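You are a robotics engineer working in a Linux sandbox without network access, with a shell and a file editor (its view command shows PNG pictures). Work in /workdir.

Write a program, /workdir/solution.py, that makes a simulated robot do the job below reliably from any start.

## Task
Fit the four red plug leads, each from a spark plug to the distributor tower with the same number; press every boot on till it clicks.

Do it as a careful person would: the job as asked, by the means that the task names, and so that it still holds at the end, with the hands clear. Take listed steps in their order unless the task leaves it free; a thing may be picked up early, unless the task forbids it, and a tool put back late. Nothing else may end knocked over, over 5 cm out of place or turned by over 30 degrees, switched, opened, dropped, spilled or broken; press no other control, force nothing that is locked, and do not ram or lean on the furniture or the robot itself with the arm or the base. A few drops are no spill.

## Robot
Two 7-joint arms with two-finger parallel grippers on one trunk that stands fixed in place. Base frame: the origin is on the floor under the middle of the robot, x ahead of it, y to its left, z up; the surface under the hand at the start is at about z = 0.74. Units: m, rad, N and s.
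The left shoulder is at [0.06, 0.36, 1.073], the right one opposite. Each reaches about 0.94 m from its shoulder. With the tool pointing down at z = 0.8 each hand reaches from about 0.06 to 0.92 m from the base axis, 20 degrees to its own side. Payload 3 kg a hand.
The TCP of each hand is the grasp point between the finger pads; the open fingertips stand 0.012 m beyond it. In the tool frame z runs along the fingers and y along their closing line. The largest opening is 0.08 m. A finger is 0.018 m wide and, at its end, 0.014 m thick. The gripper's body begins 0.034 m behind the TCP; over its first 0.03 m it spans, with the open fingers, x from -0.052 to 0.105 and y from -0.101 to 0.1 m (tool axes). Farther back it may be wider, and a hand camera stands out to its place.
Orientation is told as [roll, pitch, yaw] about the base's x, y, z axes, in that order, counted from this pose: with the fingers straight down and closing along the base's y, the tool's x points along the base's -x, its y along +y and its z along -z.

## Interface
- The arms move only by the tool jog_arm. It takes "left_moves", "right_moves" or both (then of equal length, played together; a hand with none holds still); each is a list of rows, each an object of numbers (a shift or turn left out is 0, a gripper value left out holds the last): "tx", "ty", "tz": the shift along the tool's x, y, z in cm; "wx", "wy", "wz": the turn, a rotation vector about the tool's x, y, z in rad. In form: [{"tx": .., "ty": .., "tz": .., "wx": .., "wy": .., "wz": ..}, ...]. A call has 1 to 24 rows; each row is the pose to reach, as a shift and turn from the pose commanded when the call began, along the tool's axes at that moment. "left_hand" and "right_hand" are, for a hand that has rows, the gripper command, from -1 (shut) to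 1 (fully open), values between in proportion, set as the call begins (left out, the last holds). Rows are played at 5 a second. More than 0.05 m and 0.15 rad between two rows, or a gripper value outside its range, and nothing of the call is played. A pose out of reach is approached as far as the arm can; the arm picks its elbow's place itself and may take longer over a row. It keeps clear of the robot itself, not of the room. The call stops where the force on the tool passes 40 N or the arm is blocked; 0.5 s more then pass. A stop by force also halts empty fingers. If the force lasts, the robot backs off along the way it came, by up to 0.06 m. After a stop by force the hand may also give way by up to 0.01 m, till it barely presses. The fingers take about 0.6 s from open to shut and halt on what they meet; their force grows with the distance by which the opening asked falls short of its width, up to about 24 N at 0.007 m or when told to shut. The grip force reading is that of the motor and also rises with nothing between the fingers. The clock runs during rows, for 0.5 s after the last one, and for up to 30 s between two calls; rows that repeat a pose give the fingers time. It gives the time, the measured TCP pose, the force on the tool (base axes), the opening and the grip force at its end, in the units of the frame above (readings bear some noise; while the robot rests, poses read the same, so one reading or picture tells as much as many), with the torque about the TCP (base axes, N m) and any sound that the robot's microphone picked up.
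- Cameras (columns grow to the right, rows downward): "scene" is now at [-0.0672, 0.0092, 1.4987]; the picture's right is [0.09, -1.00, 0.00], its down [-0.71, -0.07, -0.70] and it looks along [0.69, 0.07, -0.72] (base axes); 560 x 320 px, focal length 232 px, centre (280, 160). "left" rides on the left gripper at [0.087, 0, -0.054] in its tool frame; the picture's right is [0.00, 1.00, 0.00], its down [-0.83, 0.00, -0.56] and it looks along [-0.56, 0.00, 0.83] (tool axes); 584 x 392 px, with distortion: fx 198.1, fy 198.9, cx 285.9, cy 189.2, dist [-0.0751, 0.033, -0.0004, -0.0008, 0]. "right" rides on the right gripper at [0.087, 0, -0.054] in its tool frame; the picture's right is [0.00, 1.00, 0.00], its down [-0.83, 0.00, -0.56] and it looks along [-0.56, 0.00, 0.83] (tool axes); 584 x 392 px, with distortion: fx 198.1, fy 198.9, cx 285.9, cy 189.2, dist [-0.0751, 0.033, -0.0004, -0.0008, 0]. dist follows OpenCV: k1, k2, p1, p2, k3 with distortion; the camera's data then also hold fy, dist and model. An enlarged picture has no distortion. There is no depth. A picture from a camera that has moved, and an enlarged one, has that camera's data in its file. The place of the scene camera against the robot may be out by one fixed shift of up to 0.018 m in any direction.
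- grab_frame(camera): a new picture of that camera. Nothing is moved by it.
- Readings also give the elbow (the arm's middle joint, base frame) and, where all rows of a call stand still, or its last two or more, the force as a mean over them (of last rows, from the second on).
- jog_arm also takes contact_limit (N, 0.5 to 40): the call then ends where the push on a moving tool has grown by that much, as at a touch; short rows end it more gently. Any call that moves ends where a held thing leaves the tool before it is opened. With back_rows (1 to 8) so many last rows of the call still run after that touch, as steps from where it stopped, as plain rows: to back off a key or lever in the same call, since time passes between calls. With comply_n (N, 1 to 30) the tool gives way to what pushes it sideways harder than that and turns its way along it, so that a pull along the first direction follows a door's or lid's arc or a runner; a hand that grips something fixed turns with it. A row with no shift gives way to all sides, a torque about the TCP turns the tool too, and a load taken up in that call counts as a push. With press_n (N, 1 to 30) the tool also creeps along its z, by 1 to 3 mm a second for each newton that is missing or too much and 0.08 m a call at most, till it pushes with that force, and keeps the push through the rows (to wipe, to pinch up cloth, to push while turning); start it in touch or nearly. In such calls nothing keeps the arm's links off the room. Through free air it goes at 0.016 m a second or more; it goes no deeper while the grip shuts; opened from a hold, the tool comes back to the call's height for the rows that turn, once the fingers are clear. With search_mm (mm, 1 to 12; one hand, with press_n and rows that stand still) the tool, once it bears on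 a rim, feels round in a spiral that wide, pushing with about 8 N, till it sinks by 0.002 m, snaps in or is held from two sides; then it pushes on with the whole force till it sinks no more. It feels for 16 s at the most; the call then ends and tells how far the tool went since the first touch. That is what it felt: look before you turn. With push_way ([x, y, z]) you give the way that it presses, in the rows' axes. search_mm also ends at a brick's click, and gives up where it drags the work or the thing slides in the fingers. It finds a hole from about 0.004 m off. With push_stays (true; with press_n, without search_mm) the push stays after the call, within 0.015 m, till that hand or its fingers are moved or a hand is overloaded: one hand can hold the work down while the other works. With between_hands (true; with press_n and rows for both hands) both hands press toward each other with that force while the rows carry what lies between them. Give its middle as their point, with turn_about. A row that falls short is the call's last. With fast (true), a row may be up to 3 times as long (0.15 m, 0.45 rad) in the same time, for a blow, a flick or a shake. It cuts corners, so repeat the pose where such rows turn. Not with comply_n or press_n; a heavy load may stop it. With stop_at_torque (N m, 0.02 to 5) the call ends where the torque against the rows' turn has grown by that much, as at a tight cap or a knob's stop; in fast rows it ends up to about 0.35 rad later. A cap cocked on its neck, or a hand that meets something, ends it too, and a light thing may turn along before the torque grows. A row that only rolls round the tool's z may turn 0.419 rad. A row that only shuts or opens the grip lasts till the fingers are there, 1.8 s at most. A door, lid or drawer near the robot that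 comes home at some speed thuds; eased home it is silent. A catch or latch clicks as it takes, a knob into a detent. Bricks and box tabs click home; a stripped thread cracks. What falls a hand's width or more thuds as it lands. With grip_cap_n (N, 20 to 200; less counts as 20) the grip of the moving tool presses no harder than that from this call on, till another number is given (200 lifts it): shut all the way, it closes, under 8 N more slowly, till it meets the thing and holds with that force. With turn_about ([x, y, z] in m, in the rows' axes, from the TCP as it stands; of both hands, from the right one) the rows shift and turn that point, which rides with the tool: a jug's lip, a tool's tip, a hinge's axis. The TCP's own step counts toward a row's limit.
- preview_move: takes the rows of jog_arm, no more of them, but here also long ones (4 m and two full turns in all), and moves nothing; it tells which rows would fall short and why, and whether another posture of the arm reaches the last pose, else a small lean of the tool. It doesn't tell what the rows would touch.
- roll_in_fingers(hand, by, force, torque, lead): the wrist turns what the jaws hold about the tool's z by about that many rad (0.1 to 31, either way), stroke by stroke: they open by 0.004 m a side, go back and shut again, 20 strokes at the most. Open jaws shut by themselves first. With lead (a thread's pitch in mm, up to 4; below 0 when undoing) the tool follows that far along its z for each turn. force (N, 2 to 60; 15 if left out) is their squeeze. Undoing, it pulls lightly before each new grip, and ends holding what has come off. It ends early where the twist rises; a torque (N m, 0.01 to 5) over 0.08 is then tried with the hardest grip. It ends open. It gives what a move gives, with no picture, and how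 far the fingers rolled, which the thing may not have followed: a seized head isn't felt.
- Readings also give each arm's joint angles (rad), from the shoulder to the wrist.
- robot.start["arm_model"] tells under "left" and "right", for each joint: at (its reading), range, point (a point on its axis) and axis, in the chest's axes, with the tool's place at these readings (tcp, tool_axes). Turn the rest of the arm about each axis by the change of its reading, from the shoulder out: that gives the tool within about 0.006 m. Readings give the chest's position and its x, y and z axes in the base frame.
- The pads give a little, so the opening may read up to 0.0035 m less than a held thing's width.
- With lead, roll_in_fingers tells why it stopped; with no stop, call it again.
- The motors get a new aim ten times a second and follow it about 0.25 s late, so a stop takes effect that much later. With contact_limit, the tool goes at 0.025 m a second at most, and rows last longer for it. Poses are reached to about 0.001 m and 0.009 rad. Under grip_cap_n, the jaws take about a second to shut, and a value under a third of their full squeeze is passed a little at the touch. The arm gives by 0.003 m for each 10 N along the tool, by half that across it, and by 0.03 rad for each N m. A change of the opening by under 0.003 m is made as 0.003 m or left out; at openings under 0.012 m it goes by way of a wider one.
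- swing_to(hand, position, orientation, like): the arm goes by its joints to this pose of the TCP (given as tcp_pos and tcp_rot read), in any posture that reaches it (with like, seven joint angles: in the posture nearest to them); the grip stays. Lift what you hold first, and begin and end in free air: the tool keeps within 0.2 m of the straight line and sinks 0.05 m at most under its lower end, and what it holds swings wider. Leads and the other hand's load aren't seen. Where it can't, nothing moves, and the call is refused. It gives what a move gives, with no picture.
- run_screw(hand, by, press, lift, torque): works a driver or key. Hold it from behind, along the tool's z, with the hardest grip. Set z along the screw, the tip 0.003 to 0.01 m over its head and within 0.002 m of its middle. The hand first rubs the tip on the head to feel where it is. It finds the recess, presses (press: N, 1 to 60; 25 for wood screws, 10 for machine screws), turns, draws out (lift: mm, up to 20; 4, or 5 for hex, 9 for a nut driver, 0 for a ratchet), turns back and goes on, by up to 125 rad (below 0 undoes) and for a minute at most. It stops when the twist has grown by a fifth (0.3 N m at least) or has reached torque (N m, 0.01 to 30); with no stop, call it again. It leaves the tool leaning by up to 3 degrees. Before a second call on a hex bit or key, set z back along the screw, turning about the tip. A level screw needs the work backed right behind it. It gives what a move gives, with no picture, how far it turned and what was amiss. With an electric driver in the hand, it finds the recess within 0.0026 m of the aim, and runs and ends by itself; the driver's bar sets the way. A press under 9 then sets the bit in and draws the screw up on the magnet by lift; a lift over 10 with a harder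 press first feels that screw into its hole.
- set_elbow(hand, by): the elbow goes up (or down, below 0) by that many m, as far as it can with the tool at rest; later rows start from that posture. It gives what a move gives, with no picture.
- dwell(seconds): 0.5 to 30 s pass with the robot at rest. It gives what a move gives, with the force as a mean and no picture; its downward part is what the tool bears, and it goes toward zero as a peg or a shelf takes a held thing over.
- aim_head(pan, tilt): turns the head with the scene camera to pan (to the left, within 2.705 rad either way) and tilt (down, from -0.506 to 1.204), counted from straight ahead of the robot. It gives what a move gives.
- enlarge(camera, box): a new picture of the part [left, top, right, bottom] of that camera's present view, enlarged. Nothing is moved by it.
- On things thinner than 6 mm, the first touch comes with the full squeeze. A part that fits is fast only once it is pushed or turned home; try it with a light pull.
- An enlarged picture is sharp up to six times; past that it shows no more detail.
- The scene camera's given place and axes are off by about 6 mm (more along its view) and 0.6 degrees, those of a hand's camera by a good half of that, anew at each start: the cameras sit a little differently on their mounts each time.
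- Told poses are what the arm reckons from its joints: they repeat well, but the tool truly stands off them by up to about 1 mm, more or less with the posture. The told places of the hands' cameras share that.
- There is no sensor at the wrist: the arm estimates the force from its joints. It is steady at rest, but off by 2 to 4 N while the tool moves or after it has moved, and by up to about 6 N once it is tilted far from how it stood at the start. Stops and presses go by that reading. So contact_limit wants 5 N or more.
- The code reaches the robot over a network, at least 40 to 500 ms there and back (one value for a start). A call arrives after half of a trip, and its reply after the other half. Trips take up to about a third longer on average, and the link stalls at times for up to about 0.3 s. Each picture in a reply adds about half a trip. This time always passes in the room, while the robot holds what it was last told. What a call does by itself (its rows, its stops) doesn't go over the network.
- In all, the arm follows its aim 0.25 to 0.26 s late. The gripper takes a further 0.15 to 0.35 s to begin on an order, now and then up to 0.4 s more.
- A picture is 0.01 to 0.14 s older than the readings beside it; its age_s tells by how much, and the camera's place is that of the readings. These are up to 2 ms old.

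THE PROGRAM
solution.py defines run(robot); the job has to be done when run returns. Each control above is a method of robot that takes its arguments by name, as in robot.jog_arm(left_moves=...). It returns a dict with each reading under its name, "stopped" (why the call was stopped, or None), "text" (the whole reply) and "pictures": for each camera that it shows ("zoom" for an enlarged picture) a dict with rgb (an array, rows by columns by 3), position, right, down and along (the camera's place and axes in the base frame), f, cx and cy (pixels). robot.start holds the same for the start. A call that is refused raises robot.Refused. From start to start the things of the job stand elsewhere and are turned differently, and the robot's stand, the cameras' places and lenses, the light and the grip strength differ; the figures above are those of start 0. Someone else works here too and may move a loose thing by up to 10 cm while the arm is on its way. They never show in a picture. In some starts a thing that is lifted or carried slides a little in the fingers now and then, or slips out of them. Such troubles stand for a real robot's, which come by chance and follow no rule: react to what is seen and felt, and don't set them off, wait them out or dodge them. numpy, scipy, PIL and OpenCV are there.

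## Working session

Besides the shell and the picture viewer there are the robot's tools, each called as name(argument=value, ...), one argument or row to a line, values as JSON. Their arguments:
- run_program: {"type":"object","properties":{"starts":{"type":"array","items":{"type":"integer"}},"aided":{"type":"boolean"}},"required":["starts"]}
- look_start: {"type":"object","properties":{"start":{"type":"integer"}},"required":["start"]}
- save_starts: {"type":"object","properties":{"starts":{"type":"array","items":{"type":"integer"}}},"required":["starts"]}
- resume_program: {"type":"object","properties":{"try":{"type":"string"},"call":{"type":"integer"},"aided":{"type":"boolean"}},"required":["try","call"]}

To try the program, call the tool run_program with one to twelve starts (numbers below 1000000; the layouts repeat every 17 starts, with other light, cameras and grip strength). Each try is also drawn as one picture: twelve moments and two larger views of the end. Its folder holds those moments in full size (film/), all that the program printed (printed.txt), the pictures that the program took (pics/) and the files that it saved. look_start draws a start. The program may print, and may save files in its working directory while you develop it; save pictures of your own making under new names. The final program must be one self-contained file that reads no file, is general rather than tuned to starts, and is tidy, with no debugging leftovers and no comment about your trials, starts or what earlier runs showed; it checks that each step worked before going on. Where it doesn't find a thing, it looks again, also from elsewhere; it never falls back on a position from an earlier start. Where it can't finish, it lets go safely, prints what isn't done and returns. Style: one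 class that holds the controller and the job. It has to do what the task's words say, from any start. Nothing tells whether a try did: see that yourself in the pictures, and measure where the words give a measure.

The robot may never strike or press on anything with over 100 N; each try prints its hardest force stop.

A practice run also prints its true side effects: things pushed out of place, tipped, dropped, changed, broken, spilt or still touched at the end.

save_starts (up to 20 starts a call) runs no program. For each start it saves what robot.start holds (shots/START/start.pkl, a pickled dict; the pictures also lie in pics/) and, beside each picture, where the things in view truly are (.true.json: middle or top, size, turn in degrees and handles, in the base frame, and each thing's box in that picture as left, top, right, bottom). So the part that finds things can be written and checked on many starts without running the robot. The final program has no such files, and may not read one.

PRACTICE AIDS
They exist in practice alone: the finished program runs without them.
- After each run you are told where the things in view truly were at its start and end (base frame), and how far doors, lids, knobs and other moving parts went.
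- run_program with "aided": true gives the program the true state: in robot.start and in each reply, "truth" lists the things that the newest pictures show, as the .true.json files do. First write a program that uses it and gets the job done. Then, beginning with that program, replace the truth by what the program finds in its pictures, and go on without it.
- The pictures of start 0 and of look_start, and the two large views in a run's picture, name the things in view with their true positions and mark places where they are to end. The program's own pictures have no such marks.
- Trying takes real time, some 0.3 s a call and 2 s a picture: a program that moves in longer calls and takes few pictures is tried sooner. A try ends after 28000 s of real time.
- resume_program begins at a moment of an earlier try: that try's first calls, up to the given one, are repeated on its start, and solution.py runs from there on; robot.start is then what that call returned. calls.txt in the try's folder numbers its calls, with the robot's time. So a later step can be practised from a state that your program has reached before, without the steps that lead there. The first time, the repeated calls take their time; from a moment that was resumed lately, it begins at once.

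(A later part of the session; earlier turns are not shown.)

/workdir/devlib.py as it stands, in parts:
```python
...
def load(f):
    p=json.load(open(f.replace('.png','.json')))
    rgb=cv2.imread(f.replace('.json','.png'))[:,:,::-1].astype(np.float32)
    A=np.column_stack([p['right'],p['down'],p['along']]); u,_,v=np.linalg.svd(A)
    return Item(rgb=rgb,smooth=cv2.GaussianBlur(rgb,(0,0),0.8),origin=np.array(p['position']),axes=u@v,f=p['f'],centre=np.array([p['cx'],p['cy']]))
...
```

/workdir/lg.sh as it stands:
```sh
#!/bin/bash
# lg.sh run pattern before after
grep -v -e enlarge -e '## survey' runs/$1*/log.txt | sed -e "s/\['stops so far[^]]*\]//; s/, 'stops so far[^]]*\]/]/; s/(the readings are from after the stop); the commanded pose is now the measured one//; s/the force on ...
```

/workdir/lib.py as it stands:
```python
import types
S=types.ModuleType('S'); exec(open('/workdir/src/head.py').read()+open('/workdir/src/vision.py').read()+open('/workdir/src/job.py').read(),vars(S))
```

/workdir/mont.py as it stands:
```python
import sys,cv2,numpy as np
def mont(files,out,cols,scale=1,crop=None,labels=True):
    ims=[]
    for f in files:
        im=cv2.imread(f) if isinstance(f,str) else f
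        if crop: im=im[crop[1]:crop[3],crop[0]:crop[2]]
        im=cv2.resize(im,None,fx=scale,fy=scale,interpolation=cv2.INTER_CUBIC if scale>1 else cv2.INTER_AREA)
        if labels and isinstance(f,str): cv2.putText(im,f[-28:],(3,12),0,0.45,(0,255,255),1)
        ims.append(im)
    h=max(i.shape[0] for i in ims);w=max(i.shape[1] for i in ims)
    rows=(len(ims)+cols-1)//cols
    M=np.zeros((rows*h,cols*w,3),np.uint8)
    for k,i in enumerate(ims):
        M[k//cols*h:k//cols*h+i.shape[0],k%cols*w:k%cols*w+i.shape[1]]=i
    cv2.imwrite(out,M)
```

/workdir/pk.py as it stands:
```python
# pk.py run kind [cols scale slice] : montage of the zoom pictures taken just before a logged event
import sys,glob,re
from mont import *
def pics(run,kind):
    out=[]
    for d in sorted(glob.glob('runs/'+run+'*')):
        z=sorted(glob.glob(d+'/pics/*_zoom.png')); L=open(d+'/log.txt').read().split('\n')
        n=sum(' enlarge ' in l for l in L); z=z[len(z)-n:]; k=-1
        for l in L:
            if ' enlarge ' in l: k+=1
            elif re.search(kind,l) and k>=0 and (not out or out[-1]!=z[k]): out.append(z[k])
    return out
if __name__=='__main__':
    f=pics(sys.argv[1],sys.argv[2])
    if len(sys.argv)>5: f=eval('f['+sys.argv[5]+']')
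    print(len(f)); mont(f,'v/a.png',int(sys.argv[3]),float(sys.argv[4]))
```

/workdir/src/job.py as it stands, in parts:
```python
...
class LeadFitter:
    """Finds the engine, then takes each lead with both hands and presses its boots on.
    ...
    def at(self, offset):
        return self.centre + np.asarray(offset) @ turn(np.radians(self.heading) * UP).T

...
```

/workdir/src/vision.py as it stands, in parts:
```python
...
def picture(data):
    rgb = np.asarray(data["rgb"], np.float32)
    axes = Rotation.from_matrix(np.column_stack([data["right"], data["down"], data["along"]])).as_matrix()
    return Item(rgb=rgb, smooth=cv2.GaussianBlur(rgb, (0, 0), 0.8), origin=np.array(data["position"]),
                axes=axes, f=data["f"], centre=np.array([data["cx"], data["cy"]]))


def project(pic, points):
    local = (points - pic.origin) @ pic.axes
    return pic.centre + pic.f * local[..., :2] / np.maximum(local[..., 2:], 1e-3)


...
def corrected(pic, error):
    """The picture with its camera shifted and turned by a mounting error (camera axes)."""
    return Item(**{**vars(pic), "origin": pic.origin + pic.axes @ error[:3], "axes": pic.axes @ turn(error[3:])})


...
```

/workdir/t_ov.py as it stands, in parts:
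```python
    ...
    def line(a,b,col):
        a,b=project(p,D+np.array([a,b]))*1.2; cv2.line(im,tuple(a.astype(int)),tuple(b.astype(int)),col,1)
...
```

```bash
cd /workdir && cut -c1-250 runs/035_start131/log.txt; echo; ./lg.sh 035_start129 'push_home' 6 1 250 | head -75
```

```text
1 enlarge {'camera': 'scene', 'box': [169, 71, 435, 223]}
2 enlarge {'camera': 'scene', 'box': [262, 104, 355, 157]}
  ## find_engine [] -> {camera=scene seen=[ True  True  True  True  True]}  cpu 0.7
3 R 4.0 12 [0.6512, -0.3409, 0.9834] [-0.002, -0.092, 1.403] F [-1.6, 1.2, -0.8] w 0.08 q [-0.1, 0.2, 0.1, 2.0, 0.1, 0.9, -1.4]  
4 swing_to REFUSED it found no way there; nothing moved
5 L 7.1 12 [0.6516, 0.2987, 0.9835] [0.0, -0.089, -1.402] F [0.2, -0.1, 1.2] w 0.08 q [-0.1, 0.2, 0.2, 2.0, 0.1, 0.9, -1.4]  
6 L 10.0 0 [0.652, 0.2985, 0.9842] [0.003, -0.089, -1.405] F [-1.9, 0.7, 0.8] w 0.08 q [-1.1, 0.9, 1.4, 2.0, -0.9, 1.1, -0.8]  

39 R 69.0 4 [0.76, -0.0148, 0.8922] [0.009, -0.937, 1.222] F [1.3, -1.3, -0.1] w 0.0182 q [-0.5, 1.4, 1.2, 1.6, -0.8, 0.3, -0.7]  
  ## measure_hold [right] -> True {mouth=[ 0.0146 -0.0002  0.021 ] out=[0.8125 0.003  0.583 ] share=1.0000} lean 35.7 cpu 0.4
41 R 70.6 2 [0.7605, -0.015, 0.8802] [0.0, -0.95, 1.222] F [2.1, -2.0, -0.8] w 0.0182 q [-0.5, 1.4, 1.2, 1.6, -0.8, 0.3, -0.7]  
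42 R 72.0 4 [0.7605, -0.0149, 0.8682] [0.0, -0.95, 1.222] F [1.6, -2.6, -0.9] w 0.0182 q [-0.5, 1.5, 1.2, 1.6, -0.8, 0.3, -0.7]  
43 R 74.2 6 [0.7602, -0.0153, 0.8606] [-0.017, -0.925, 1.244] F [1.8, -2.7, -2.8] w 0.0179 q [-0.5, 1.5, 1.2, 1.6, -0.8, 0.3, -0.7] stopped in row 6 (right hand): the force on the tool passed its limit at 40 N  
44 R 75.0 1 [0.7603, -0.0153, 0.8606] [-0.018, -0.923, 1.244] F [-2.0, -3.2, 0.0] w 0.0179 q [-0.5, 1.5, 1.2, 1.6, -0.8, 0.3, -0.7]  
  ## push_home [right] -> False  cpu 0.0
45 R 76.5 4 [0.761, -0.0153, 0.8841] [-0.019, -0.924, 1.246] F [0.6, -0.1, -2.0] w 0.0179 q [-0.5, 1.4, 1.2, 1.6, -0.8, 0.3, -0.7]  
--
49 R 81.1 6 [0.76, -0.0151, 0.8613] [-0.017, -0.93, 1.239] F [2.6, 2.5, 16.9] w 0.0179 q [-0.5, 1.4, 1.1, 1.6, -0.8, 0.3, -0.8]  
50 R 82.1 1 [0.76, -0.0151, 0.8611] [-0.017, -0.929, 1.239] F [2.0, 2.8, 19.8] w 0.0179 q [-0.5, 1.4, 1.1, 1.6, -0.8, 0.3, -0.8]  
51 R 83.0 1 [0.7602, -0.0154, 0.8605] [-0.019, -0.924, 1.241] F [0.6, 2.6, 23.7] w 0.0179 q [-0.5, 1.4, 1.1, 1.6, -0.8, 0.3, -0.7]  
52 R 83.8 1 [0.7601, -0.015, 0.8592] [-0.022, -0.911, 1.241] F [0.0, 4.4, 25.8] w 0.0179 q [-0.5, 1.4, 1.1, 1.6, -0.8, 0.3, -0.7]  
53 R 84.6 1 [0.7601, -0.0149, 0.8587] [-0.025, -0.906, 1.242] F [-1.1, 3.7, 28.0] w 0.0179 q [-0.5, 1.4, 1.1, 1.6, -0.8, 0.3, -0.7]  
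54 R 85.4 1 [0.7603, -0.0149, 0.8584] [-0.019, -0.904, 1.239] F [3.4, 3.9, 9.0] w 0.0179 q [-0.5, 1.4, 1.1, 1.6, -0.8, 0.3, -0.7]  
  ## push_home [right] -> False  cpu 0.0
55 R 86.8 4 [0.7596, -0.0176, 0.8779] [-0.002, -0.934, 1.227] F [2.4, -1.8, -1.4] w 0.0179 q [-0.5, 1.4, 1.2, 1.6, -0.8, 0.3, -0.7]  
  ## measure_hold [right] -> True {mouth=[ 0.0138 -0.0003  0.0209] out=[0.7981 0.005  0.6024] share=1.0000} lean 37.0 cpu 0.4
57 R 88.3 1 [0.7613, -0.0135, 0.8818] [0.0, -0.918, 1.226] F [1.7, -2.0, -1.4] w 0.0179 q [-0.5, 1.4, 1.2, 1.6, -0.8, 0.3, -0.7]  
58 R 89.7 4 [0.761, -0.0135, 0.869] [-0.01, -0.928, 1.234] F [0.0, -3.4, 5.0] w 0.0182 q [-0.5, 1.4, 1.1, 1.6, -0.8, 0.3, -0.7]  
59 R 91.7 6 [0.7609, -0.0137, 0.858] [-0.018, -0.899, 1.248] F [2.3, 1.9, 2.6] w 0.0182 q [-0.5, 1.4, 1.1, 1.5, -0.8, 0.3, -0.8] stopped in row 6 (right hand): the force on the tool passed its limit at 40 N  ['heard: snap']
60 R 92.7 1 [0.7606, -0.0137, 0.8586] [-0.022, -0.904, 1.246] F [-0.1, -1.9, -3.1] w 0.0179 q [-0.5, 1.4, 1.1, 1.6, -0.8, 0.3, -0.7]  
  ## push_home [right] -> True  cpu 0.0
  ## press_on [right 2 -110] -> True  cpu 1.4
--
65 L 100.2 4 [0.6835, 0.0606, 0.8992] [0.0, -0.787, -1.393] F [-2.2, 1.5, -0.7] w 0.0179 q [-0.8, 1.3, 1.3, 1.9, -0.9, 0.5, -0.7]  
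  ## measure_hold [left] -> True {mouth=[0.0119 0.     0.0224] out=[ 0.7082 -0.0097  0.706 ] share=1.0000} lean 44.9 cpu 0.4
67 L 101.8 2 [0.682, 0.0604, 0.8888] [0.0, -0.789, -1.393] F [-1.7, 2.0, 1.1] w 0.0179 q [-0.8, 1.4, 1.2, 1.9, -0.9, 0.5, -0.7]  
68 L 103.3 4 [0.6831, 0.0607, 0.8752] [-0.002, -0.789, -1.393] F [-0.3, -0.4, 0.8] w 0.0179 q [-0.7, 1.4, 1.2, 1.9, -0.9, 0.5, -0.7]  
69 L 105.1 6 [0.6829, 0.0608, 0.8651] [0.0, -0.794, -1.395] F [-8.6, 1.3, 11.7] w 0.0179 q [-0.7, 1.4, 1.2, 1.8, -1.0, 0.5, -0.7]  ['heard: snap']
70 L 105.9 1 [0.683, 0.0607, 0.865] [-0.003, -0.791, -1.393] F [-6.4, 0.7, 3.5] w 0.0179 q [-0.7, 1.4, 1.2, 1.8, -1.0, 0.5, -0.7]  
  ## push_home [left] -> True  cpu 0.0
  ## press_on [left 4 100] -> True  cpu 0.5
--
99 R 156.0 4 [0.7612, -0.09, 0.892] [0.002, -0.805, 1.396] F [0.1, -1.4, -0.7] w 0.0182 q [-0.6, 1.4, 1.2, 1.6, -0.7, 0.6, -1.0]  
  ## measure_hold [right] -> True {mouth=[ 0.0123 -0.0006  0.0225] out=[ 0.7167 -0.0079  0.6973] share=0.9592} lean 44.2 cpu 0.4
101 R 157.6 2 [0.7623, -0.0902, 0.8814] [-0.003, -0.796, 1.4] F [0.8, -1.5, -0.6] w 0.0182 q [-0.6, 1.4, 1.2, 1.6, -0.7, 0.6, -1.0]  
102 R 159.0 4 [0.7613, -0.0898, 0.8688] [-0.003, -0.796, 1.4] F [0.8, -1.9, -0.5] w 0.0182 q [-0.6, 1.4, 1.2, 1.6, -0.7, 0.6, -1.0]  
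103 R 160.9 6 [0.7618, -0.0903, 0.8587] [0.004, -0.801, 1.396] F [-0.2, -2.8, 10.1] w 0.0182 q [-0.6, 1.4, 1.2, 1.6, -0.7, 0.6, -1.0]  ['heard: snap']
104 R 161.7 1 [0.7618, -0.0903, 0.8584] [0.005, -0.799, 1.396] F [1.1, -1.8, 4.2] w 0.0182 q [-0.6, 1.4, 1.2, 1.6, -0.7, 0.6, -1.0]  
  ## push_home [right] -> True  cpu 0.0
  ## press_on [right 3 -100] -> True  cpu 0.4
--
  ## measure_hold [left] -> True {mouth=[0.0114 0.0011 0.0218] out=[ 0.7134 -0.0047  0.7007] share=1.0000} lean 44.5 cpu 0.3
111 L 170.9 2 [0.6771, 0.0053, 0.8869] [0.002, -0.796, 0.178] F [-0.3, 2.9, 0.6] w 0.0182 q [-0.4, 1.4, 1.4, 1.9, -2.2, 1.4, 1.7]  
112 L 172.4 4 [0.677, 0.0058, 0.874] [0.004, -0.796, 0.176] F [-0.2, 3.8, 0.6] w 0.0182 q [-0.4, 1.4, 1.4, 1.9, -2.3, 1.4, 1.7]  
113 L 174.0 5 [0.6769, 0.0056, 0.8674] [0.007, -0.803, 0.176] F [-6.1, 8.1, 14.9] w 0.0182 q [-0.4, 1.4, 1.4, 1.9, -2.3, 1.4, 1.8]  
114 L 174.8 1 [0.6768, 0.0056, 0.8637] [0.005, -0.801, 0.178] F [-5.8, 6.8, 13.1] w 0.0182 q [-0.4, 1.4, 1.4, 1.9, -2.3, 1.4, 1.8]  ['heard: snap']
115 L 175.6 1 [0.6769, 0.0057, 0.8637] [0.003, -0.796, 0.178] F [-3.8, 3.0, 2.2] w 0.0182 q [-0.4, 1.4, 1.4, 1.9, -2.3, 1.4, 1.8]  
  ## push_home [left] -> True  cpu 0.0
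  ## press_on [left 5 190] -> True  cpu 0.3
--
  ## measure_hold [left] -> True {mouth=[ 0.0115 -0.0004  0.0234] out=[ 0.7066 -0.0141  0.7075] share=0.7551} lean 45.0 cpu 0.3
160 L 259.0 2 [0.7615, 0.077, 0.8814] [0.004, -0.787, -1.389] F [-2.2, 1.9, 1.4] w 0.0177 q [-0.6, 1.5, 1.3, 1.5, -0.9, 0.7, -0.8]  
161 L 260.6 4 [0.7621, 0.076, 0.8685] [-0.009, -0.787, -1.393] F [-2.9, -1.0, 2.6] w 0.0177 q [-0.6, 1.5, 1.3, 1.5, -0.8, 0.7, -0.9]  
162 L 262.4 6 [0.7619, 0.0765, 0.8619] [-0.003, -0.794, -1.396] F [-2.7, -2.2, 15.2] w 0.0177 q [-0.6, 1.5, 1.3, 1.5, -0.8, 0.6, -0.9]  
163 L 263.3 1 [0.7619, 0.0765, 0.8584] [-0.005, -0.792, -1.395] F [-5.2, 0.4, 13.5] w 0.0177 q [-0.6, 1.5, 1.2, 1.5, -0.8, 0.6, -0.9]  ['heard: snap']
164 L 264.1 1 [0.762, 0.0764, 0.8584] [-0.009, -0.789, -1.393] F [-4.7, -0.5, 5.6] w 0.0177 q [-0.6, 1.5, 1.2, 1.5, -0.8, 0.6, -0.9]  
  ## push_home [left] -> True  cpu 0.0
  ## press_on [left 1 100] -> True  cpu 0.3
--
169 R 272.1 4 [0.6354, -0.0001, 0.8988] [-0.01, -0.794, 1.323] F [1.3, -2.0, -1.4] w 0.0182 q [-0.6, 1.1, 1.1, 2.0, -0.8, 0.2, -0.5]  
  ## measure_hold [right] -> True {mouth=[ 0.012  -0.0007  0.0227] out=[0.7145 0.0004 0.6996] share=1.0000} lean 44.4 cpu 0.3
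171 R 273.5 2 [0.6355, -0.0002, 0.8883] [0.004, -0.792, 1.313] F [0.4, -1.3, -0.6] w 0.0182 q [-0.6, 1.1, 1.1, 2.0, -0.8, 0.2, -0.5]  
172 R 275.0 4 [0.6355, 0.0004, 0.8757] [0.005, -0.793, 1.302] F [0.8, -1.7, -0.2] w 0.0182 q [-0.5, 1.1, 1.0, 2.0, -0.8, 0.1, -0.5]  
173 R 276.8 6 [0.6358, -0.0004, 0.8653] [-0.002, -0.798, 1.307] F [-1.1, -4.8, 10.4] w 0.0182 q [-0.5, 1.1, 1.0, 2.0, -0.8, 0.1, -0.5]  ['heard: snap']
174 R 277.6 1 [0.6359, -0.0004, 0.8652] [0.0, -0.794, 1.306] F [0.7, -3.6, 1.8] w 0.0182 q [-0.5, 1.1, 1.0, 2.0, -0.8, 0.1, -0.5]  
  ## push_home [right] -> True  cpu 0.0
  ## press_on [right 7 -105] -> True  cpu 0.3
--
225 L 372.3 4 [0.7608, 0.1536, 0.89] [0.004, -0.941, -1.395] F [-0.6, 2.3, -0.9] w 0.0177 q [-0.8, 1.4, 1.3, 1.7, -0.6, 0.6, -1.2]  
  ## measure_hold [left] -> True {mouth=[0.0125 0.0005 0.0197] out=[ 0.8252 -0.0035  0.5648] share=0.9592} lean 34.4 cpu 0.3
227 L 373.7 2 [0.7613, 0.1539, 0.8782] [0.0, -0.972, -1.394] F [-1.8, 1.3, 0.5] w 0.0177 q [-0.8, 1.5, 1.3, 1.7, -0.6, 0.6, -1.2]  
228 L 375.2 4 [0.7612, 0.1538, 0.8653] [0.002, -0.972, -1.394] F [-0.6, 1.0, 1.6] w 0.0177 q [-0.8, 1.5, 1.3, 1.6, -0.6, 0.6, -1.2]  
229 L 377.0 6 [0.7613, 0.1538, 0.8551] [0.0, -0.979, -1.393] F [-1.7, 0.0, 12.6] w 0.0177 q [-0.8, 1.5, 1.2, 1.6, -0.5, 0.6, -1.3]  ['heard: snap']
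```

```bash
cd /workdir && grep -B6 -A1 'no loose lead' runs/035_start132/log.txt | head -16 | cut -c1-420; for s in 123 126; do ./lg.sh 035_start$s '!! choose_azimuth' 16 0 330; done
```

```text
176 R 364.6 8 [0.6524, -0.3418, 0.9845] [0.005, -0.091, 1.396] F [-0.5, 0.8, 1.0] w 0.027 q [-1.2, 0.8, 1.4, 2.0, -0.8, 1.1, -0.9]  
  ## fit_lead [1 7] -> None  cpu 1.2
== advance [2, 4, 3, 5, 1, 7] [] at call 176
177 enlarge {'camera': 'scene', 'box': [187, 120, 334, 204]}
  ## survey [] -> [[{mouth=[0.7205 0.1813 0.7495] out=[0.2383 0.9712 0.    ] floor=0.7400 share=1.0000} {mouth=[ 0.7211 -0.2364  0.7495] out=[ 0.2568 -0.9665  0.    ] floor=0.7400 share=1.0000}] <106>]  cpu 0.2
  ## choose_grasp [] -> None  cpu 0.0
  !! take_boot RuntimeError('no loose lead is to be seen within reach')
== advance [2, 4, 3, 5, 1, 7] [] at call 177
178 enlarge {'camera': 'scene', 'box': [187, 120, 334, 204]}
  ## survey [] -> [[{mouth=[0.7206 0.1812 0.7495] out=[0.238  0.9713 0.    ] floor=0.7400 share=1.0000} {mouth=[ 0.7213 -0.2366  0.7495] out=[ 0.2581 -0.9661  0.    ] floor=0.7400 share=1.0000}] <107>]  cpu 0.2
  ## choose_grasp [] -> None  cpu 0.0
  !! take_boot RuntimeError('no loose lead is to be seen within reach')
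== advance [2, 4, 3, 5, 1, 7] [] at call 178
179 enlarge {'camera': 'scene', 'box': [187, 120, 334, 204]}
  ## survey [] -> [[{mouth=[0.7206 0.1812 0.7495] out=[0.2378 0.9713 0.    ] floor=0.7400 share=1.0000} {mouth=[ 0.7212 -0.2365  0.7495] out=[ 0.2566 -0.9665  0.    ] floor=0.7400 share=1.0000}] <107>]  cpu 0.2
  ## choose_grasp [] -> None  cpu 0.0
== advance [2, 4, 3, 5, 1, 7] ['right', 'left'] at call 215
216 L 461.6 11 [0.5585, -0.0028, 0.9481] [0.005, -0.784, -1.398] F [0.6, 1.4, -0.4] w 0.0176 q [-0.8, 1.2, 1.3, 2.2, -1.2, 0.4, -0.2]  
216 R 461.6 11 [0.5594, -0.238, 0.9489] [0.005, -0.789, 1.393] F [0.1, -1.3, 1.3] w 0.0179 q [-2.1, -0.2, 2.1, 2.4, 1.2, 1.0, -2.2]  
  ## measure_hold [left] -> True {mouth=[0.0109 0.0004 0.0226] out=[ 0.767  -0.0078  0.6416] share=0.8776} lean 39.9 cpu 0.3
  ## measure_hold [right] -> True {mouth=[ 0.0112 -0.0004  0.0234] out=[0.6931 0.0017 0.7208] share=0.7959} lean 46.1 cpu 0.2
219 preview_move every row is in reach
  ## choose_azimuth [left 0] -> 100  cpu 0.0
220 R 466.9 0 [0.5597, -0.2375, 0.9491] [0.003, -0.787, 1.398] F [0.7, -0.6, 2.2] w 0.0179 q [-1.7, -1.5, 1.4, 2.4, 2.1, 2.2, -2.2]  
221 preview_move right hand would fall short: row 1, 2 (row 1: the arm would meet the other arm; short by 0.005 m and 0.052 rad; another posture of the arm reaches the last pose)
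222 preview_move right hand would fall short: row 1, 2 (row 1: the arm would meet the other arm; short by 0.014 m and 0.14 rad; another posture of the arm reaches the last pose)
223 preview_move right hand would fall short: row 1, 2 (row 1: the arm would meet the other arm; short by 0.02 m and 0.192 rad; no clear posture reaches the last pose from here; it does with the tool turned by [0.087, 0.244, 0.0] rad about the base axes)
224 preview_move right hand would fall short: row 1, 2 (row 1: the arm would meet the other arm; short by 0.028 m and 0.279 rad; no clear posture reaches the last pose from here; it does with the tool turned by [0.105, 0.244, 0.0] rad about the base axes)
225 preview_move right hand would fall short: row 1, 2 (row 1: the arm would meet the other arm; short by 0.034 m and 0.349 rad; no clear posture reaches the last pose from here; it does with the tool turned by [0.14, 0.227, 0.0] rad about the base axes)
226 preview_move right hand would fall short: row 2 (row 2: the arm would meet the other arm; short by 0.085 m and 0.0 rad; another posture of the arm reaches the last pose)
227 preview_move right hand would fall short: row 2 (row 2: the arm would meet the other arm; short by 0.064 m and 0.0 rad; another posture of the arm reaches the last pose)
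228 preview_move right hand would fall short: row 2 (row 2: the arm would meet the other arm; short by 0.031 m and 0.0 rad; another posture of the arm reaches the last pose)
  !! choose_azimuth RuntimeError('a post is out of reach')
== advance [2, 4, 3, 5, 1, 7] ['right', 'left'] at call 208
209 L 356.3 11 [0.51, 0.1468, 0.9483] [0.003, -0.785, -1.396] F [-0.2, 1.0, 0.6] w 0.0178 q [-1.3, 1.0, 1.4, 2.6, -0.8, 0.3, -0.7]  
209 R 356.3 11 [0.5098, -0.0868, 0.9486] [-0.002, -0.787, 1.398] F [-0.2, 3.3, -0.9] w 0.0182 q [-1.7, -0.1, 2.1, 2.4, 1.5, 0.7, -2.2]  
  ## measure_hold [left] -> True {mouth=[0.012  0.0006 0.0221] out=[ 0.6985 -0.01    0.7155] share=0.9796} lean 45.7 cpu 0.3
  ## measure_hold [right] -> True {mouth=[0.0135 0.0003 0.022 ] out=[ 0.7446 -0.0054  0.6675] share=0.8367} lean 41.9 cpu 0.3
212 preview_move every row is in reach
  ## choose_azimuth [left 0] -> 100  cpu 0.0
213 R 360.2 0 [0.51, -0.0863, 0.9485] [-0.003, -0.789, 1.402] F [-0.2, 3.9, -0.5] w 0.0182 q [-1.3, -1.5, 1.5, 2.5, 2.2, 1.9, -1.9]  
214 preview_move right hand would fall short: row 2 (row 2: the arm would meet the other arm; short by 0.084 m and 0.0 rad; another posture of the arm reaches the last pose)
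215 preview_move right hand would fall short: row 2 (row 2: the arm would meet the other arm; short by 0.073 m and 0.0 rad; another posture of the arm reaches the last pose)
216 preview_move right hand would fall short: row 1, 2 (row 1: the arm would meet the other arm; short by 0.006 m and 0.052 rad; no clear posture reaches the last pose from here; it does with the tool turned by [0.087, 0.244, 0.0] rad about the base axes)
217 preview_move right hand would fall short: row 1, 2 (row 1: the arm would meet the other arm; short by 0.013 m and 0.122 rad; no clear posture reaches the last pose from here; it does with the tool turned by [0.192, 0.122, 0.14] rad about the base axes)
218 preview_move right hand would fall short: row 1, 2 (row 1: the arm would meet the other arm; short by 0.022 m and 0.227 rad; no clear posture reaches the last pose from here; it does with the tool turned by [0.192, 0.105, 0.14] rad about the base axes)
219 preview_move right hand would fall short: row 2 (row 2: the arm would meet the other arm; short by 0.073 m and 0.0 rad; another posture of the arm reaches the last pose)
220 preview_move right hand would fall short: row 2 (row 2: the arm would meet the other arm; short by 0.061 m and 0.0 rad; another posture of the arm reaches the last pose)
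221 preview_move right hand would fall short: row 2 (row 2: the arm would meet the other arm; short by 0.042 m and 0.0 rad; another posture of the arm reaches the last pose)
  !! choose_azimuth RuntimeError('a post is out of reach')
```

```bash
cd /workdir && python3 - <<'E'
from PIL import Image
import glob
fs=sorted(glob.glob('runs/035_start132/pics/*_zoom.png'))[-1:]+sorted(glob.glob('runs/035_start129/pics/*_zoom.png'))
print(fs[0],[f[-12:-9] for f in fs[1:18]])
E
./lg.sh 035_start129 '^39 R' 14 0 260; python3 pk.py 035_start129 'measure_hold' 3 0.9 ':6'; cp v/a.png v/b.png; python3 pk.py 035_start132 'no loose' 1 2 ':1'
```

```text
runs/035_start132/pics/221_zoom.png ['001', '002', '007', '010', '015', '018', '020', '023', '029', '034', '037', '043', '044', '050', '058', '069', '082']
31 L 59.6 7 [0.5, 0.1102, 0.7694] [-0.003, 0.079, -1.794] F [0.8, -0.3, 0.3] w 0.0421 q [-0.6, 1.0, 1.0, 2.2, -1.3, 0.9, -0.4]  
32 L 61.0 2 [0.4999, 0.1103, 0.7694] [-0.003, 0.077, -1.794] F [0.8, -0.1, 0.3] w 0.0179 q [-0.6, 1.0, 1.0, 2.2, -1.3, 0.9, -0.4]  
  ## take_far_boot [right] -> None  cpu 2.6
== advance [] ['right', 'left'] at call 32
33 L 63.9 11 [0.5101, 0.1476, 0.9484] [-0.002, -0.789, -1.391] F [-1.5, 0.9, -0.5] w 0.0179 q [-1.3, 1.2, 1.4, 2.5, -1.0, 0.4, -0.5]  
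33 R 63.9 11 [0.5105, -0.0877, 0.9487] [-0.005, -0.792, 1.396] F [2.3, -1.6, 0.0] w 0.0182 q [-1.1, 1.0, 1.4, 2.5, -0.9, 0.2, -0.5]  
  ## measure_hold [left] -> True {mouth=[ 0.0127 -0.0001  0.022 ] out=[ 0.7119 -0.0091  0.7022] share=1.0000} lean 44.6 cpu 0.3
  ## measure_hold [right] -> True {mouth=[ 0.0138 -0.0007  0.0206] out=[0.8037 0.0013 0.5951] share=1.0000} lean 36.5 cpu 0.3
36 preview_move every row is in reach
  ## choose_azimuth [right 2] -> -110  cpu 0.0
37 preview_move every row is in reach
  ## choose_azimuth [left 4] -> 100  cpu 0.1
38 L 67.5 8 [0.6721, 0.1192, 0.9236] [0.0, -0.787, -1.393] F [-1.6, 1.6, -0.7] w 0.0179 q [-0.9, 1.3, 1.3, 2.0, -0.9, 0.6, -0.7]  
38 R 67.5 8 [0.7401, -0.0706, 0.9156] [-0.002, -0.928, 1.229] F [1.9, -0.9, -1.1] w 0.0182 q [-0.7, 1.4, 1.2, 1.8, -0.8, 0.3, -0.7]  
39 R 69.0 4 [0.76, -0.0148, 0.8922] [0.009, -0.937, 1.222] F [1.3, -1.3, -0.1] w 0.0182 q [-0.5, 1.4, 1.2, 1.6, -0.8, 0.3, -0.7]  
6
1
```

View /workdir/v/a.png

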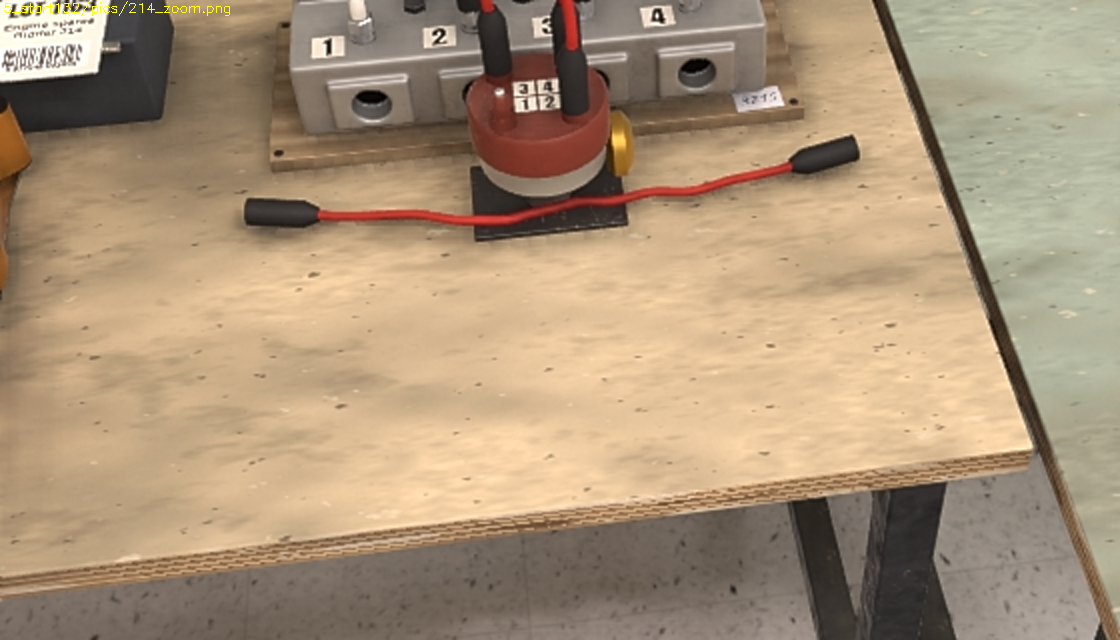

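View /workdir/v/b.png

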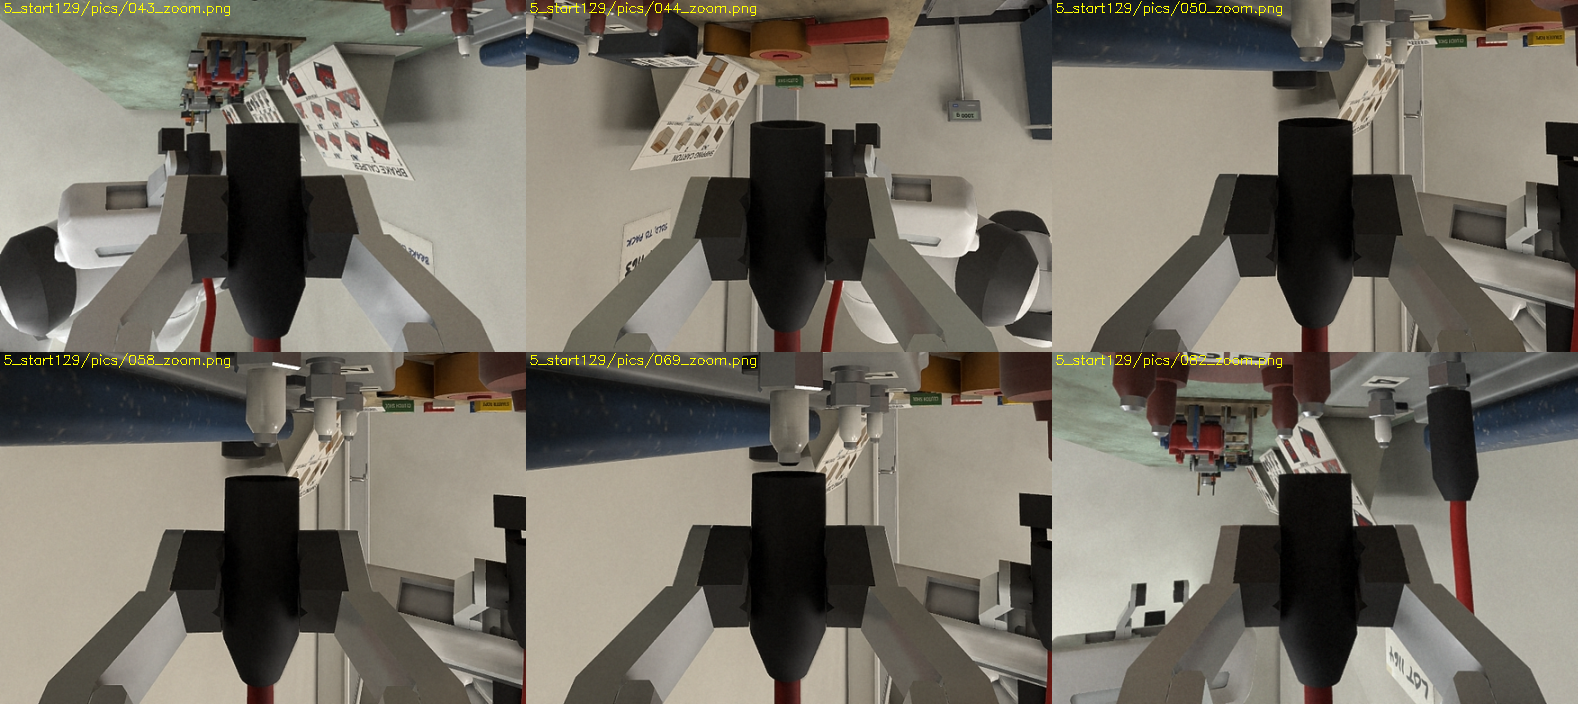

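```bash
cd /workdir && ls shots | tr '\n' ' '; echo; for d in runs/030_start115 runs/035_start132; do grep -m1 '## survey' $d/log.txt | sed 's/floor=0.7400//g' | cut -c1-700; grep -m1 '## calibrate' $d/log.txt | cut -c1-70; done; python3 - <<'E'
import json,glob
for s in (13,):
    f=glob.glob(f'shots/{s}/pics/*scene*.true.json')
    T=json.load(open(f[0])); T=T['things'] if isinstance(T,dict) else T
    print([(t['centre'],t.get('turn')) for t in T if 'boot' in t['name']])
E
grep -h '## choose_grasp' runs/035*/log.txt runs/029*/log.txt | grep -v 'lean=45' | sed 's/floor=0.7400//; s/.*boot=//' | cut -c1-170
```

```text
0 1 10 11 12 13 14 15 16 2 3 4 5 6 7 8 9 
  ## survey [] -> [[{mouth=[0.7211 0.1826 0.7495] out=[0.2278 0.9737 0.    ]  share=1.0000} {mouth=[ 0.6575 -0.2039  0.7495] out=[-0.0154 -0.9999  0.    ]  share=1.0000} {mouth=[0.659  0.2189 0.7495] out=[-0.0007  1.      0.    ]  share=1.0000} {mouth=[ 0.5757 -0.2004  0.7495] out=[ 0.0148 -0.9999  0.    ]  share=1.0000} {mouth=[0.5674 0.2222 0.7495] out=[-0.0187  0.9998  0.    ]  share=1.0000} {mouth=[ 0.538  -0.2345  0.7495] out=[ 0.1124 -0.9937  0.    ]  share=1.0000} {mouth=[0.4968 0.186  0.7495] out=[-0.098   0.9952  0.    ]  share=1.0000} {mouth=[ 0.7214 -0.2358  0.7495] out=[ 0.2286 -0.9735  0.    ]  share=1.0000}] <554>]  cpu 1.0
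  ## calibrate [] -> True [ 0.7119 -0.0189  0.8335] -0.06 {'scene': ar
  ## survey [] -> [[{mouth=[0.7207 0.1813 0.7495] out=[0.24   0.9708 0.    ]  share=1.0000} {mouth=[0.6589 0.2177 0.7495] out=[0.0016 1.     0.    ]  share=1.0000} {mouth=[ 0.5756 -0.2017  0.7495] out=[-0.0062 -1.      0.    ]  share=1.0000} {mouth=[ 0.538  -0.2353  0.7495] out=[ 0.1167 -0.9932  0.    ]  share=1.0000} {mouth=[0.4967 0.185  0.7495] out=[-0.103   0.9947  0.    ]  share=1.0000} {mouth=[0.5672 0.2211 0.7495] out=[-0.017   0.9999  0.    ]  share=1.0000} {mouth=[ 0.6575 -0.2053  0.7495] out=[-0.0456 -0.999   0.    ]  share=1.0000} {mouth=[ 0.7212 -0.2365  0.7495] out=[ 0.2572 -0.9664  0.    ]  share=1.0000}] <515>]  cpu 0.8
  ## calibrate [] -> True [ 0.7113 -0.0203  0.8335] -0.06 {'scene': ar
[([0.497, 0.161, 0.749], None), ([0.535, -0.211, 0.749], None), ([0.566, 0.197, 0.749], None), ([0.574, -0.177, 0.749], None), ([0.713, 0.158, 0.75], None), ([0.713, -0.213, 0.75], None), ([0.657, 0.194, 0.749], None), ([0.656, -0.18, 0.749], None)]
{mouth=[0.7153 0.2343 0.7495] out=[0.1554 0.9879 0.    ]  share=1.0000} hand=left lean=15 opening=0.0360 worth=-0.0000}  cpu 0.1
{mouth=[0.6203 0.1647 0.7495] out=[0.0152 0.9999 0.    ]  share=1.0000} hand=left lean=15 opening=0.0360 worth=0.0004}  cpu 0.0
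{mouth=[ 0.6357 -0.3402  0.7495] out=[-0.0473 -0.9989  0.    ]  share=1.0000} hand=right lean=15 opening=0.0360 worth=0.0008}  cpu 0.1
{mouth=[0.7074 0.1431 0.7495] out=[0.0388 0.9992 0.    ]  share=1.0000} hand=left lean=15 opening=0.0360 worth=0.0000}  cpu 0.0
{mouth=[ 0.6512 -0.1965  0.7495] out=[-0.0344 -0.9994  0.    ]  share=1.0000} hand=right lean=0 opening=0.0360 worth=0.0001}  cpu 0.0
{mouth=[0.6449 0.3633 0.7495] out=[-0.1162  0.9932  0.    ]  share=1.0000} hand=left lean=15 opening=0.0360 worth=0.0002}  cpu 0.0
{mouth=[0.554  0.2292 0.7495] out=[-0.2009  0.9796  0.    ]  share=1.0000} hand=left lean=15 opening=0.0360 worth=0.0011}  cpu 0.1
{mouth=[0.6239 0.2959 0.7495] out=[0.0393 0.9992 0.    ]  share=1.0000} hand=left lean=15 opening=0.0360 worth=0.0004}  cpu 0.0
{mouth=[ 0.6902 -0.2268  0.7495] out=[-0.0132 -0.9999  0.    ]  share=1.0000} hand=right lean=-15 opening=0.0360 worth=-0.0008}  cpu 0.0
{mouth=[ 0.616  -0.1951  0.7495] out=[-0.1305 -0.9915  0.    ]  share=1.0000} hand=right lean=-15 opening=0.0360 worth=-0.0005}  cpu 0.1
{mouth=[0.6649 0.2057 0.7495] out=[-0.0801  0.9968  0.    ]  share=1.0000} hand=left lean=15 opening=0.0360 worth=-0.0000}  cpu 0.0
{mouth=[0.5613 0.2375 0.7495] out=[-0.0098  1.      0.    ]  share=1.0000} hand=left lean=15 opening=0.0360 worth=0.0010}  cpu 0.1
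{mouth=[ 0.5898 -0.2043  0.7495] out=[-0.0286 -0.9996  0.    ]  share=1.0000} hand=right lean=15 opening=0.0360 worth=0.0007}  cpu 0.0
{mouth=[0.7309 0.1347 0.7495] out=[0.1784 0.984  0.    ]  share=1.0000} hand=left lean=15 opening=0.0360 worth=-0.0002}  cpu 0.1
{mouth=[ 0.6919 -0.3476  0.7495] out=[ 0.0028 -1.      0.    ]  share=1.0000} hand=right lean=0 opening=0.0360 worth=-0.0003}  cpu 0.0
{mouth=[0.6588 0.2175 0.7495] out=[0.0161 0.9999 0.    ]  share=1.0000} hand=left lean=15 opening=0.0360 worth=0.0005}  cpu 0.1
  ## choose_grasp [] -> None  cpu 0.0
  ## choose_grasp [] -> None  cpu 0.0
  ## choose_grasp [] -> None  cpu 0.0
  ## choose_grasp [] -> None  cpu 0.0
  ## choose_grasp [] -> None  cpu 0.0
  ## choose_grasp [] -> None  cpu 0.0
  ## choose_grasp [] -> None  cpu 0.0
  ## choose_grasp [] -> None  cpu 0.0
{mouth=[ 0.6493 -0.1954  0.7495] out=[-0.0163 -0.9999  0.    ]  share=1.0000} hand=right lean=0 opening=0.0360 fixed=0.0323 worth=0.0001}  cpu 0.1
{mouth=[0.6443 0.3626 0.7495] out=[-0.1205  0.9927  0.    ]  share=1.0000} hand=left lean=15 opening=0.0360 fixed=0.0548 worth=0.0002}  cpu 0.1
{mouth=[0.5552 0.2294 0.7495] out=[-0.1761  0.9844  0.    ]  share=1.0000} hand=left lean=15 opening=0.0360 fixed=0.0488 worth=0.0011}  cpu 0.1
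{mouth=[0.6297 0.2902 0.7495] out=[0.064  0.9979 0.    ]  share=1.0000} hand=left lean=15 opening=0.0360 fixed=0.0382 worth=0.0003}  cpu 0.0
{mouth=[ 0.6924 -0.2265  0.7495] out=[ 0.019  -0.9998  0.    ]  share=1.0000} hand=right lean=-15 opening=0.0360 fixed=0.0108 worth=-0.0045}  cpu 0.0
{mouth=[ 0.6159 -0.1946  0.7495] out=[-0.1069 -0.9943  0.    ]  share=1.0000} hand=right lean=-15 opening=0.0360 fixed=0.0144 worth=-0.0005}  cpu 0.1
{mouth=[0.663  0.2063 0.7495] out=[-0.0832  0.9965  0.    ]  share=1.0000} hand=left lean=15 opening=0.0360 fixed=0.0414 worth=-0.0000}  cpu 0.0
{mouth=[ 0.591  -0.2041  0.7495] out=[-0.0053 -1.      0.    ]  share=1.0000} hand=right lean=15 opening=0.0360 fixed=0.0397 worth=0.0007}  cpu 0.0
{mouth=[0.7325 0.1343 0.7495] out=[0.1783 0.984  0.    ]  share=1.0000} hand=left lean=15 opening=0.0360 fixed=0.0161 worth=-0.0002}  cpu 0.1
{mouth=[ 0.6908 -0.3479  0.7495] out=[ 0.0089 -1.      0.    ]  share=1.0000} hand=right lean=0 opening=0.0360 fixed=0.0209 worth=-0.0003}  cpu 0.0
{mouth=[0.6418 0.2445 0.7495] out=[-0.0692  0.9976  0.    ]  share=1.0000} hand=left lean=15 opening=0.0360 fixed=0.0674 worth=0.0007}  cpu 0.0
```

```bash
cd /workdir && cat > t_eng.py <<'E'
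from lib import S
import numpy as np,pickle,json,cv2,glob,sys
from PIL import Image
d='runs/035_start132'
st=pickle.load(open(d+'/state014.pkl','rb'))
j=S.LeadFitter.__new__(S.LeadFitter); vars(j).update(st)
def load(f,cam):
    D=json.load(open(f[:-4]+'.json')); D['rgb']=np.array(Image.open(f).convert('RGB')); return S.corrected(S.picture(D),j.errors[cam])
z=sorted(glob.glob(d+'/pics/*_zoom.png'))
def box(im,p,lo,hi,c,k):
    P=np.array([[x,y,zz] for x in (lo[0],hi[0]) for y in (lo[1],hi[1]) for zz in (lo[2],hi[2])])
    q=S.project(p,j.at(P))*k
    for a in range(8):
        for b in range(a):
            if bin(a^b).count('1')==1: cv2.line(im,tuple(q[a].round().astype(int).tolist()),tuple(q[b].round().astype(int).tolist()),c,1)
out=[]
for f,cam in zip(z[2:6],('left','left','right','right')):
    p=load(f,cam); k=1.4; im=cv2.resize(p.rgb.astype(np.uint8),None,fx=k,fy=k,interpolation=cv2.INTER_CUBIC)
    box(im,p,[.075,-.16,-.0815],[.175,.16,-.0175],(0,255,0),k)
    box(im,p,[.06,-.18,-.0935],[.19,.18,-.0815],(0,120,255),k)
    out.append(im)
Image.fromarray(np.vstack([np.hstack(out[:2]),np.hstack(out[2:])])).save('v/a.png')
E
python3 t_eng.py
```

```text
(no output)
```

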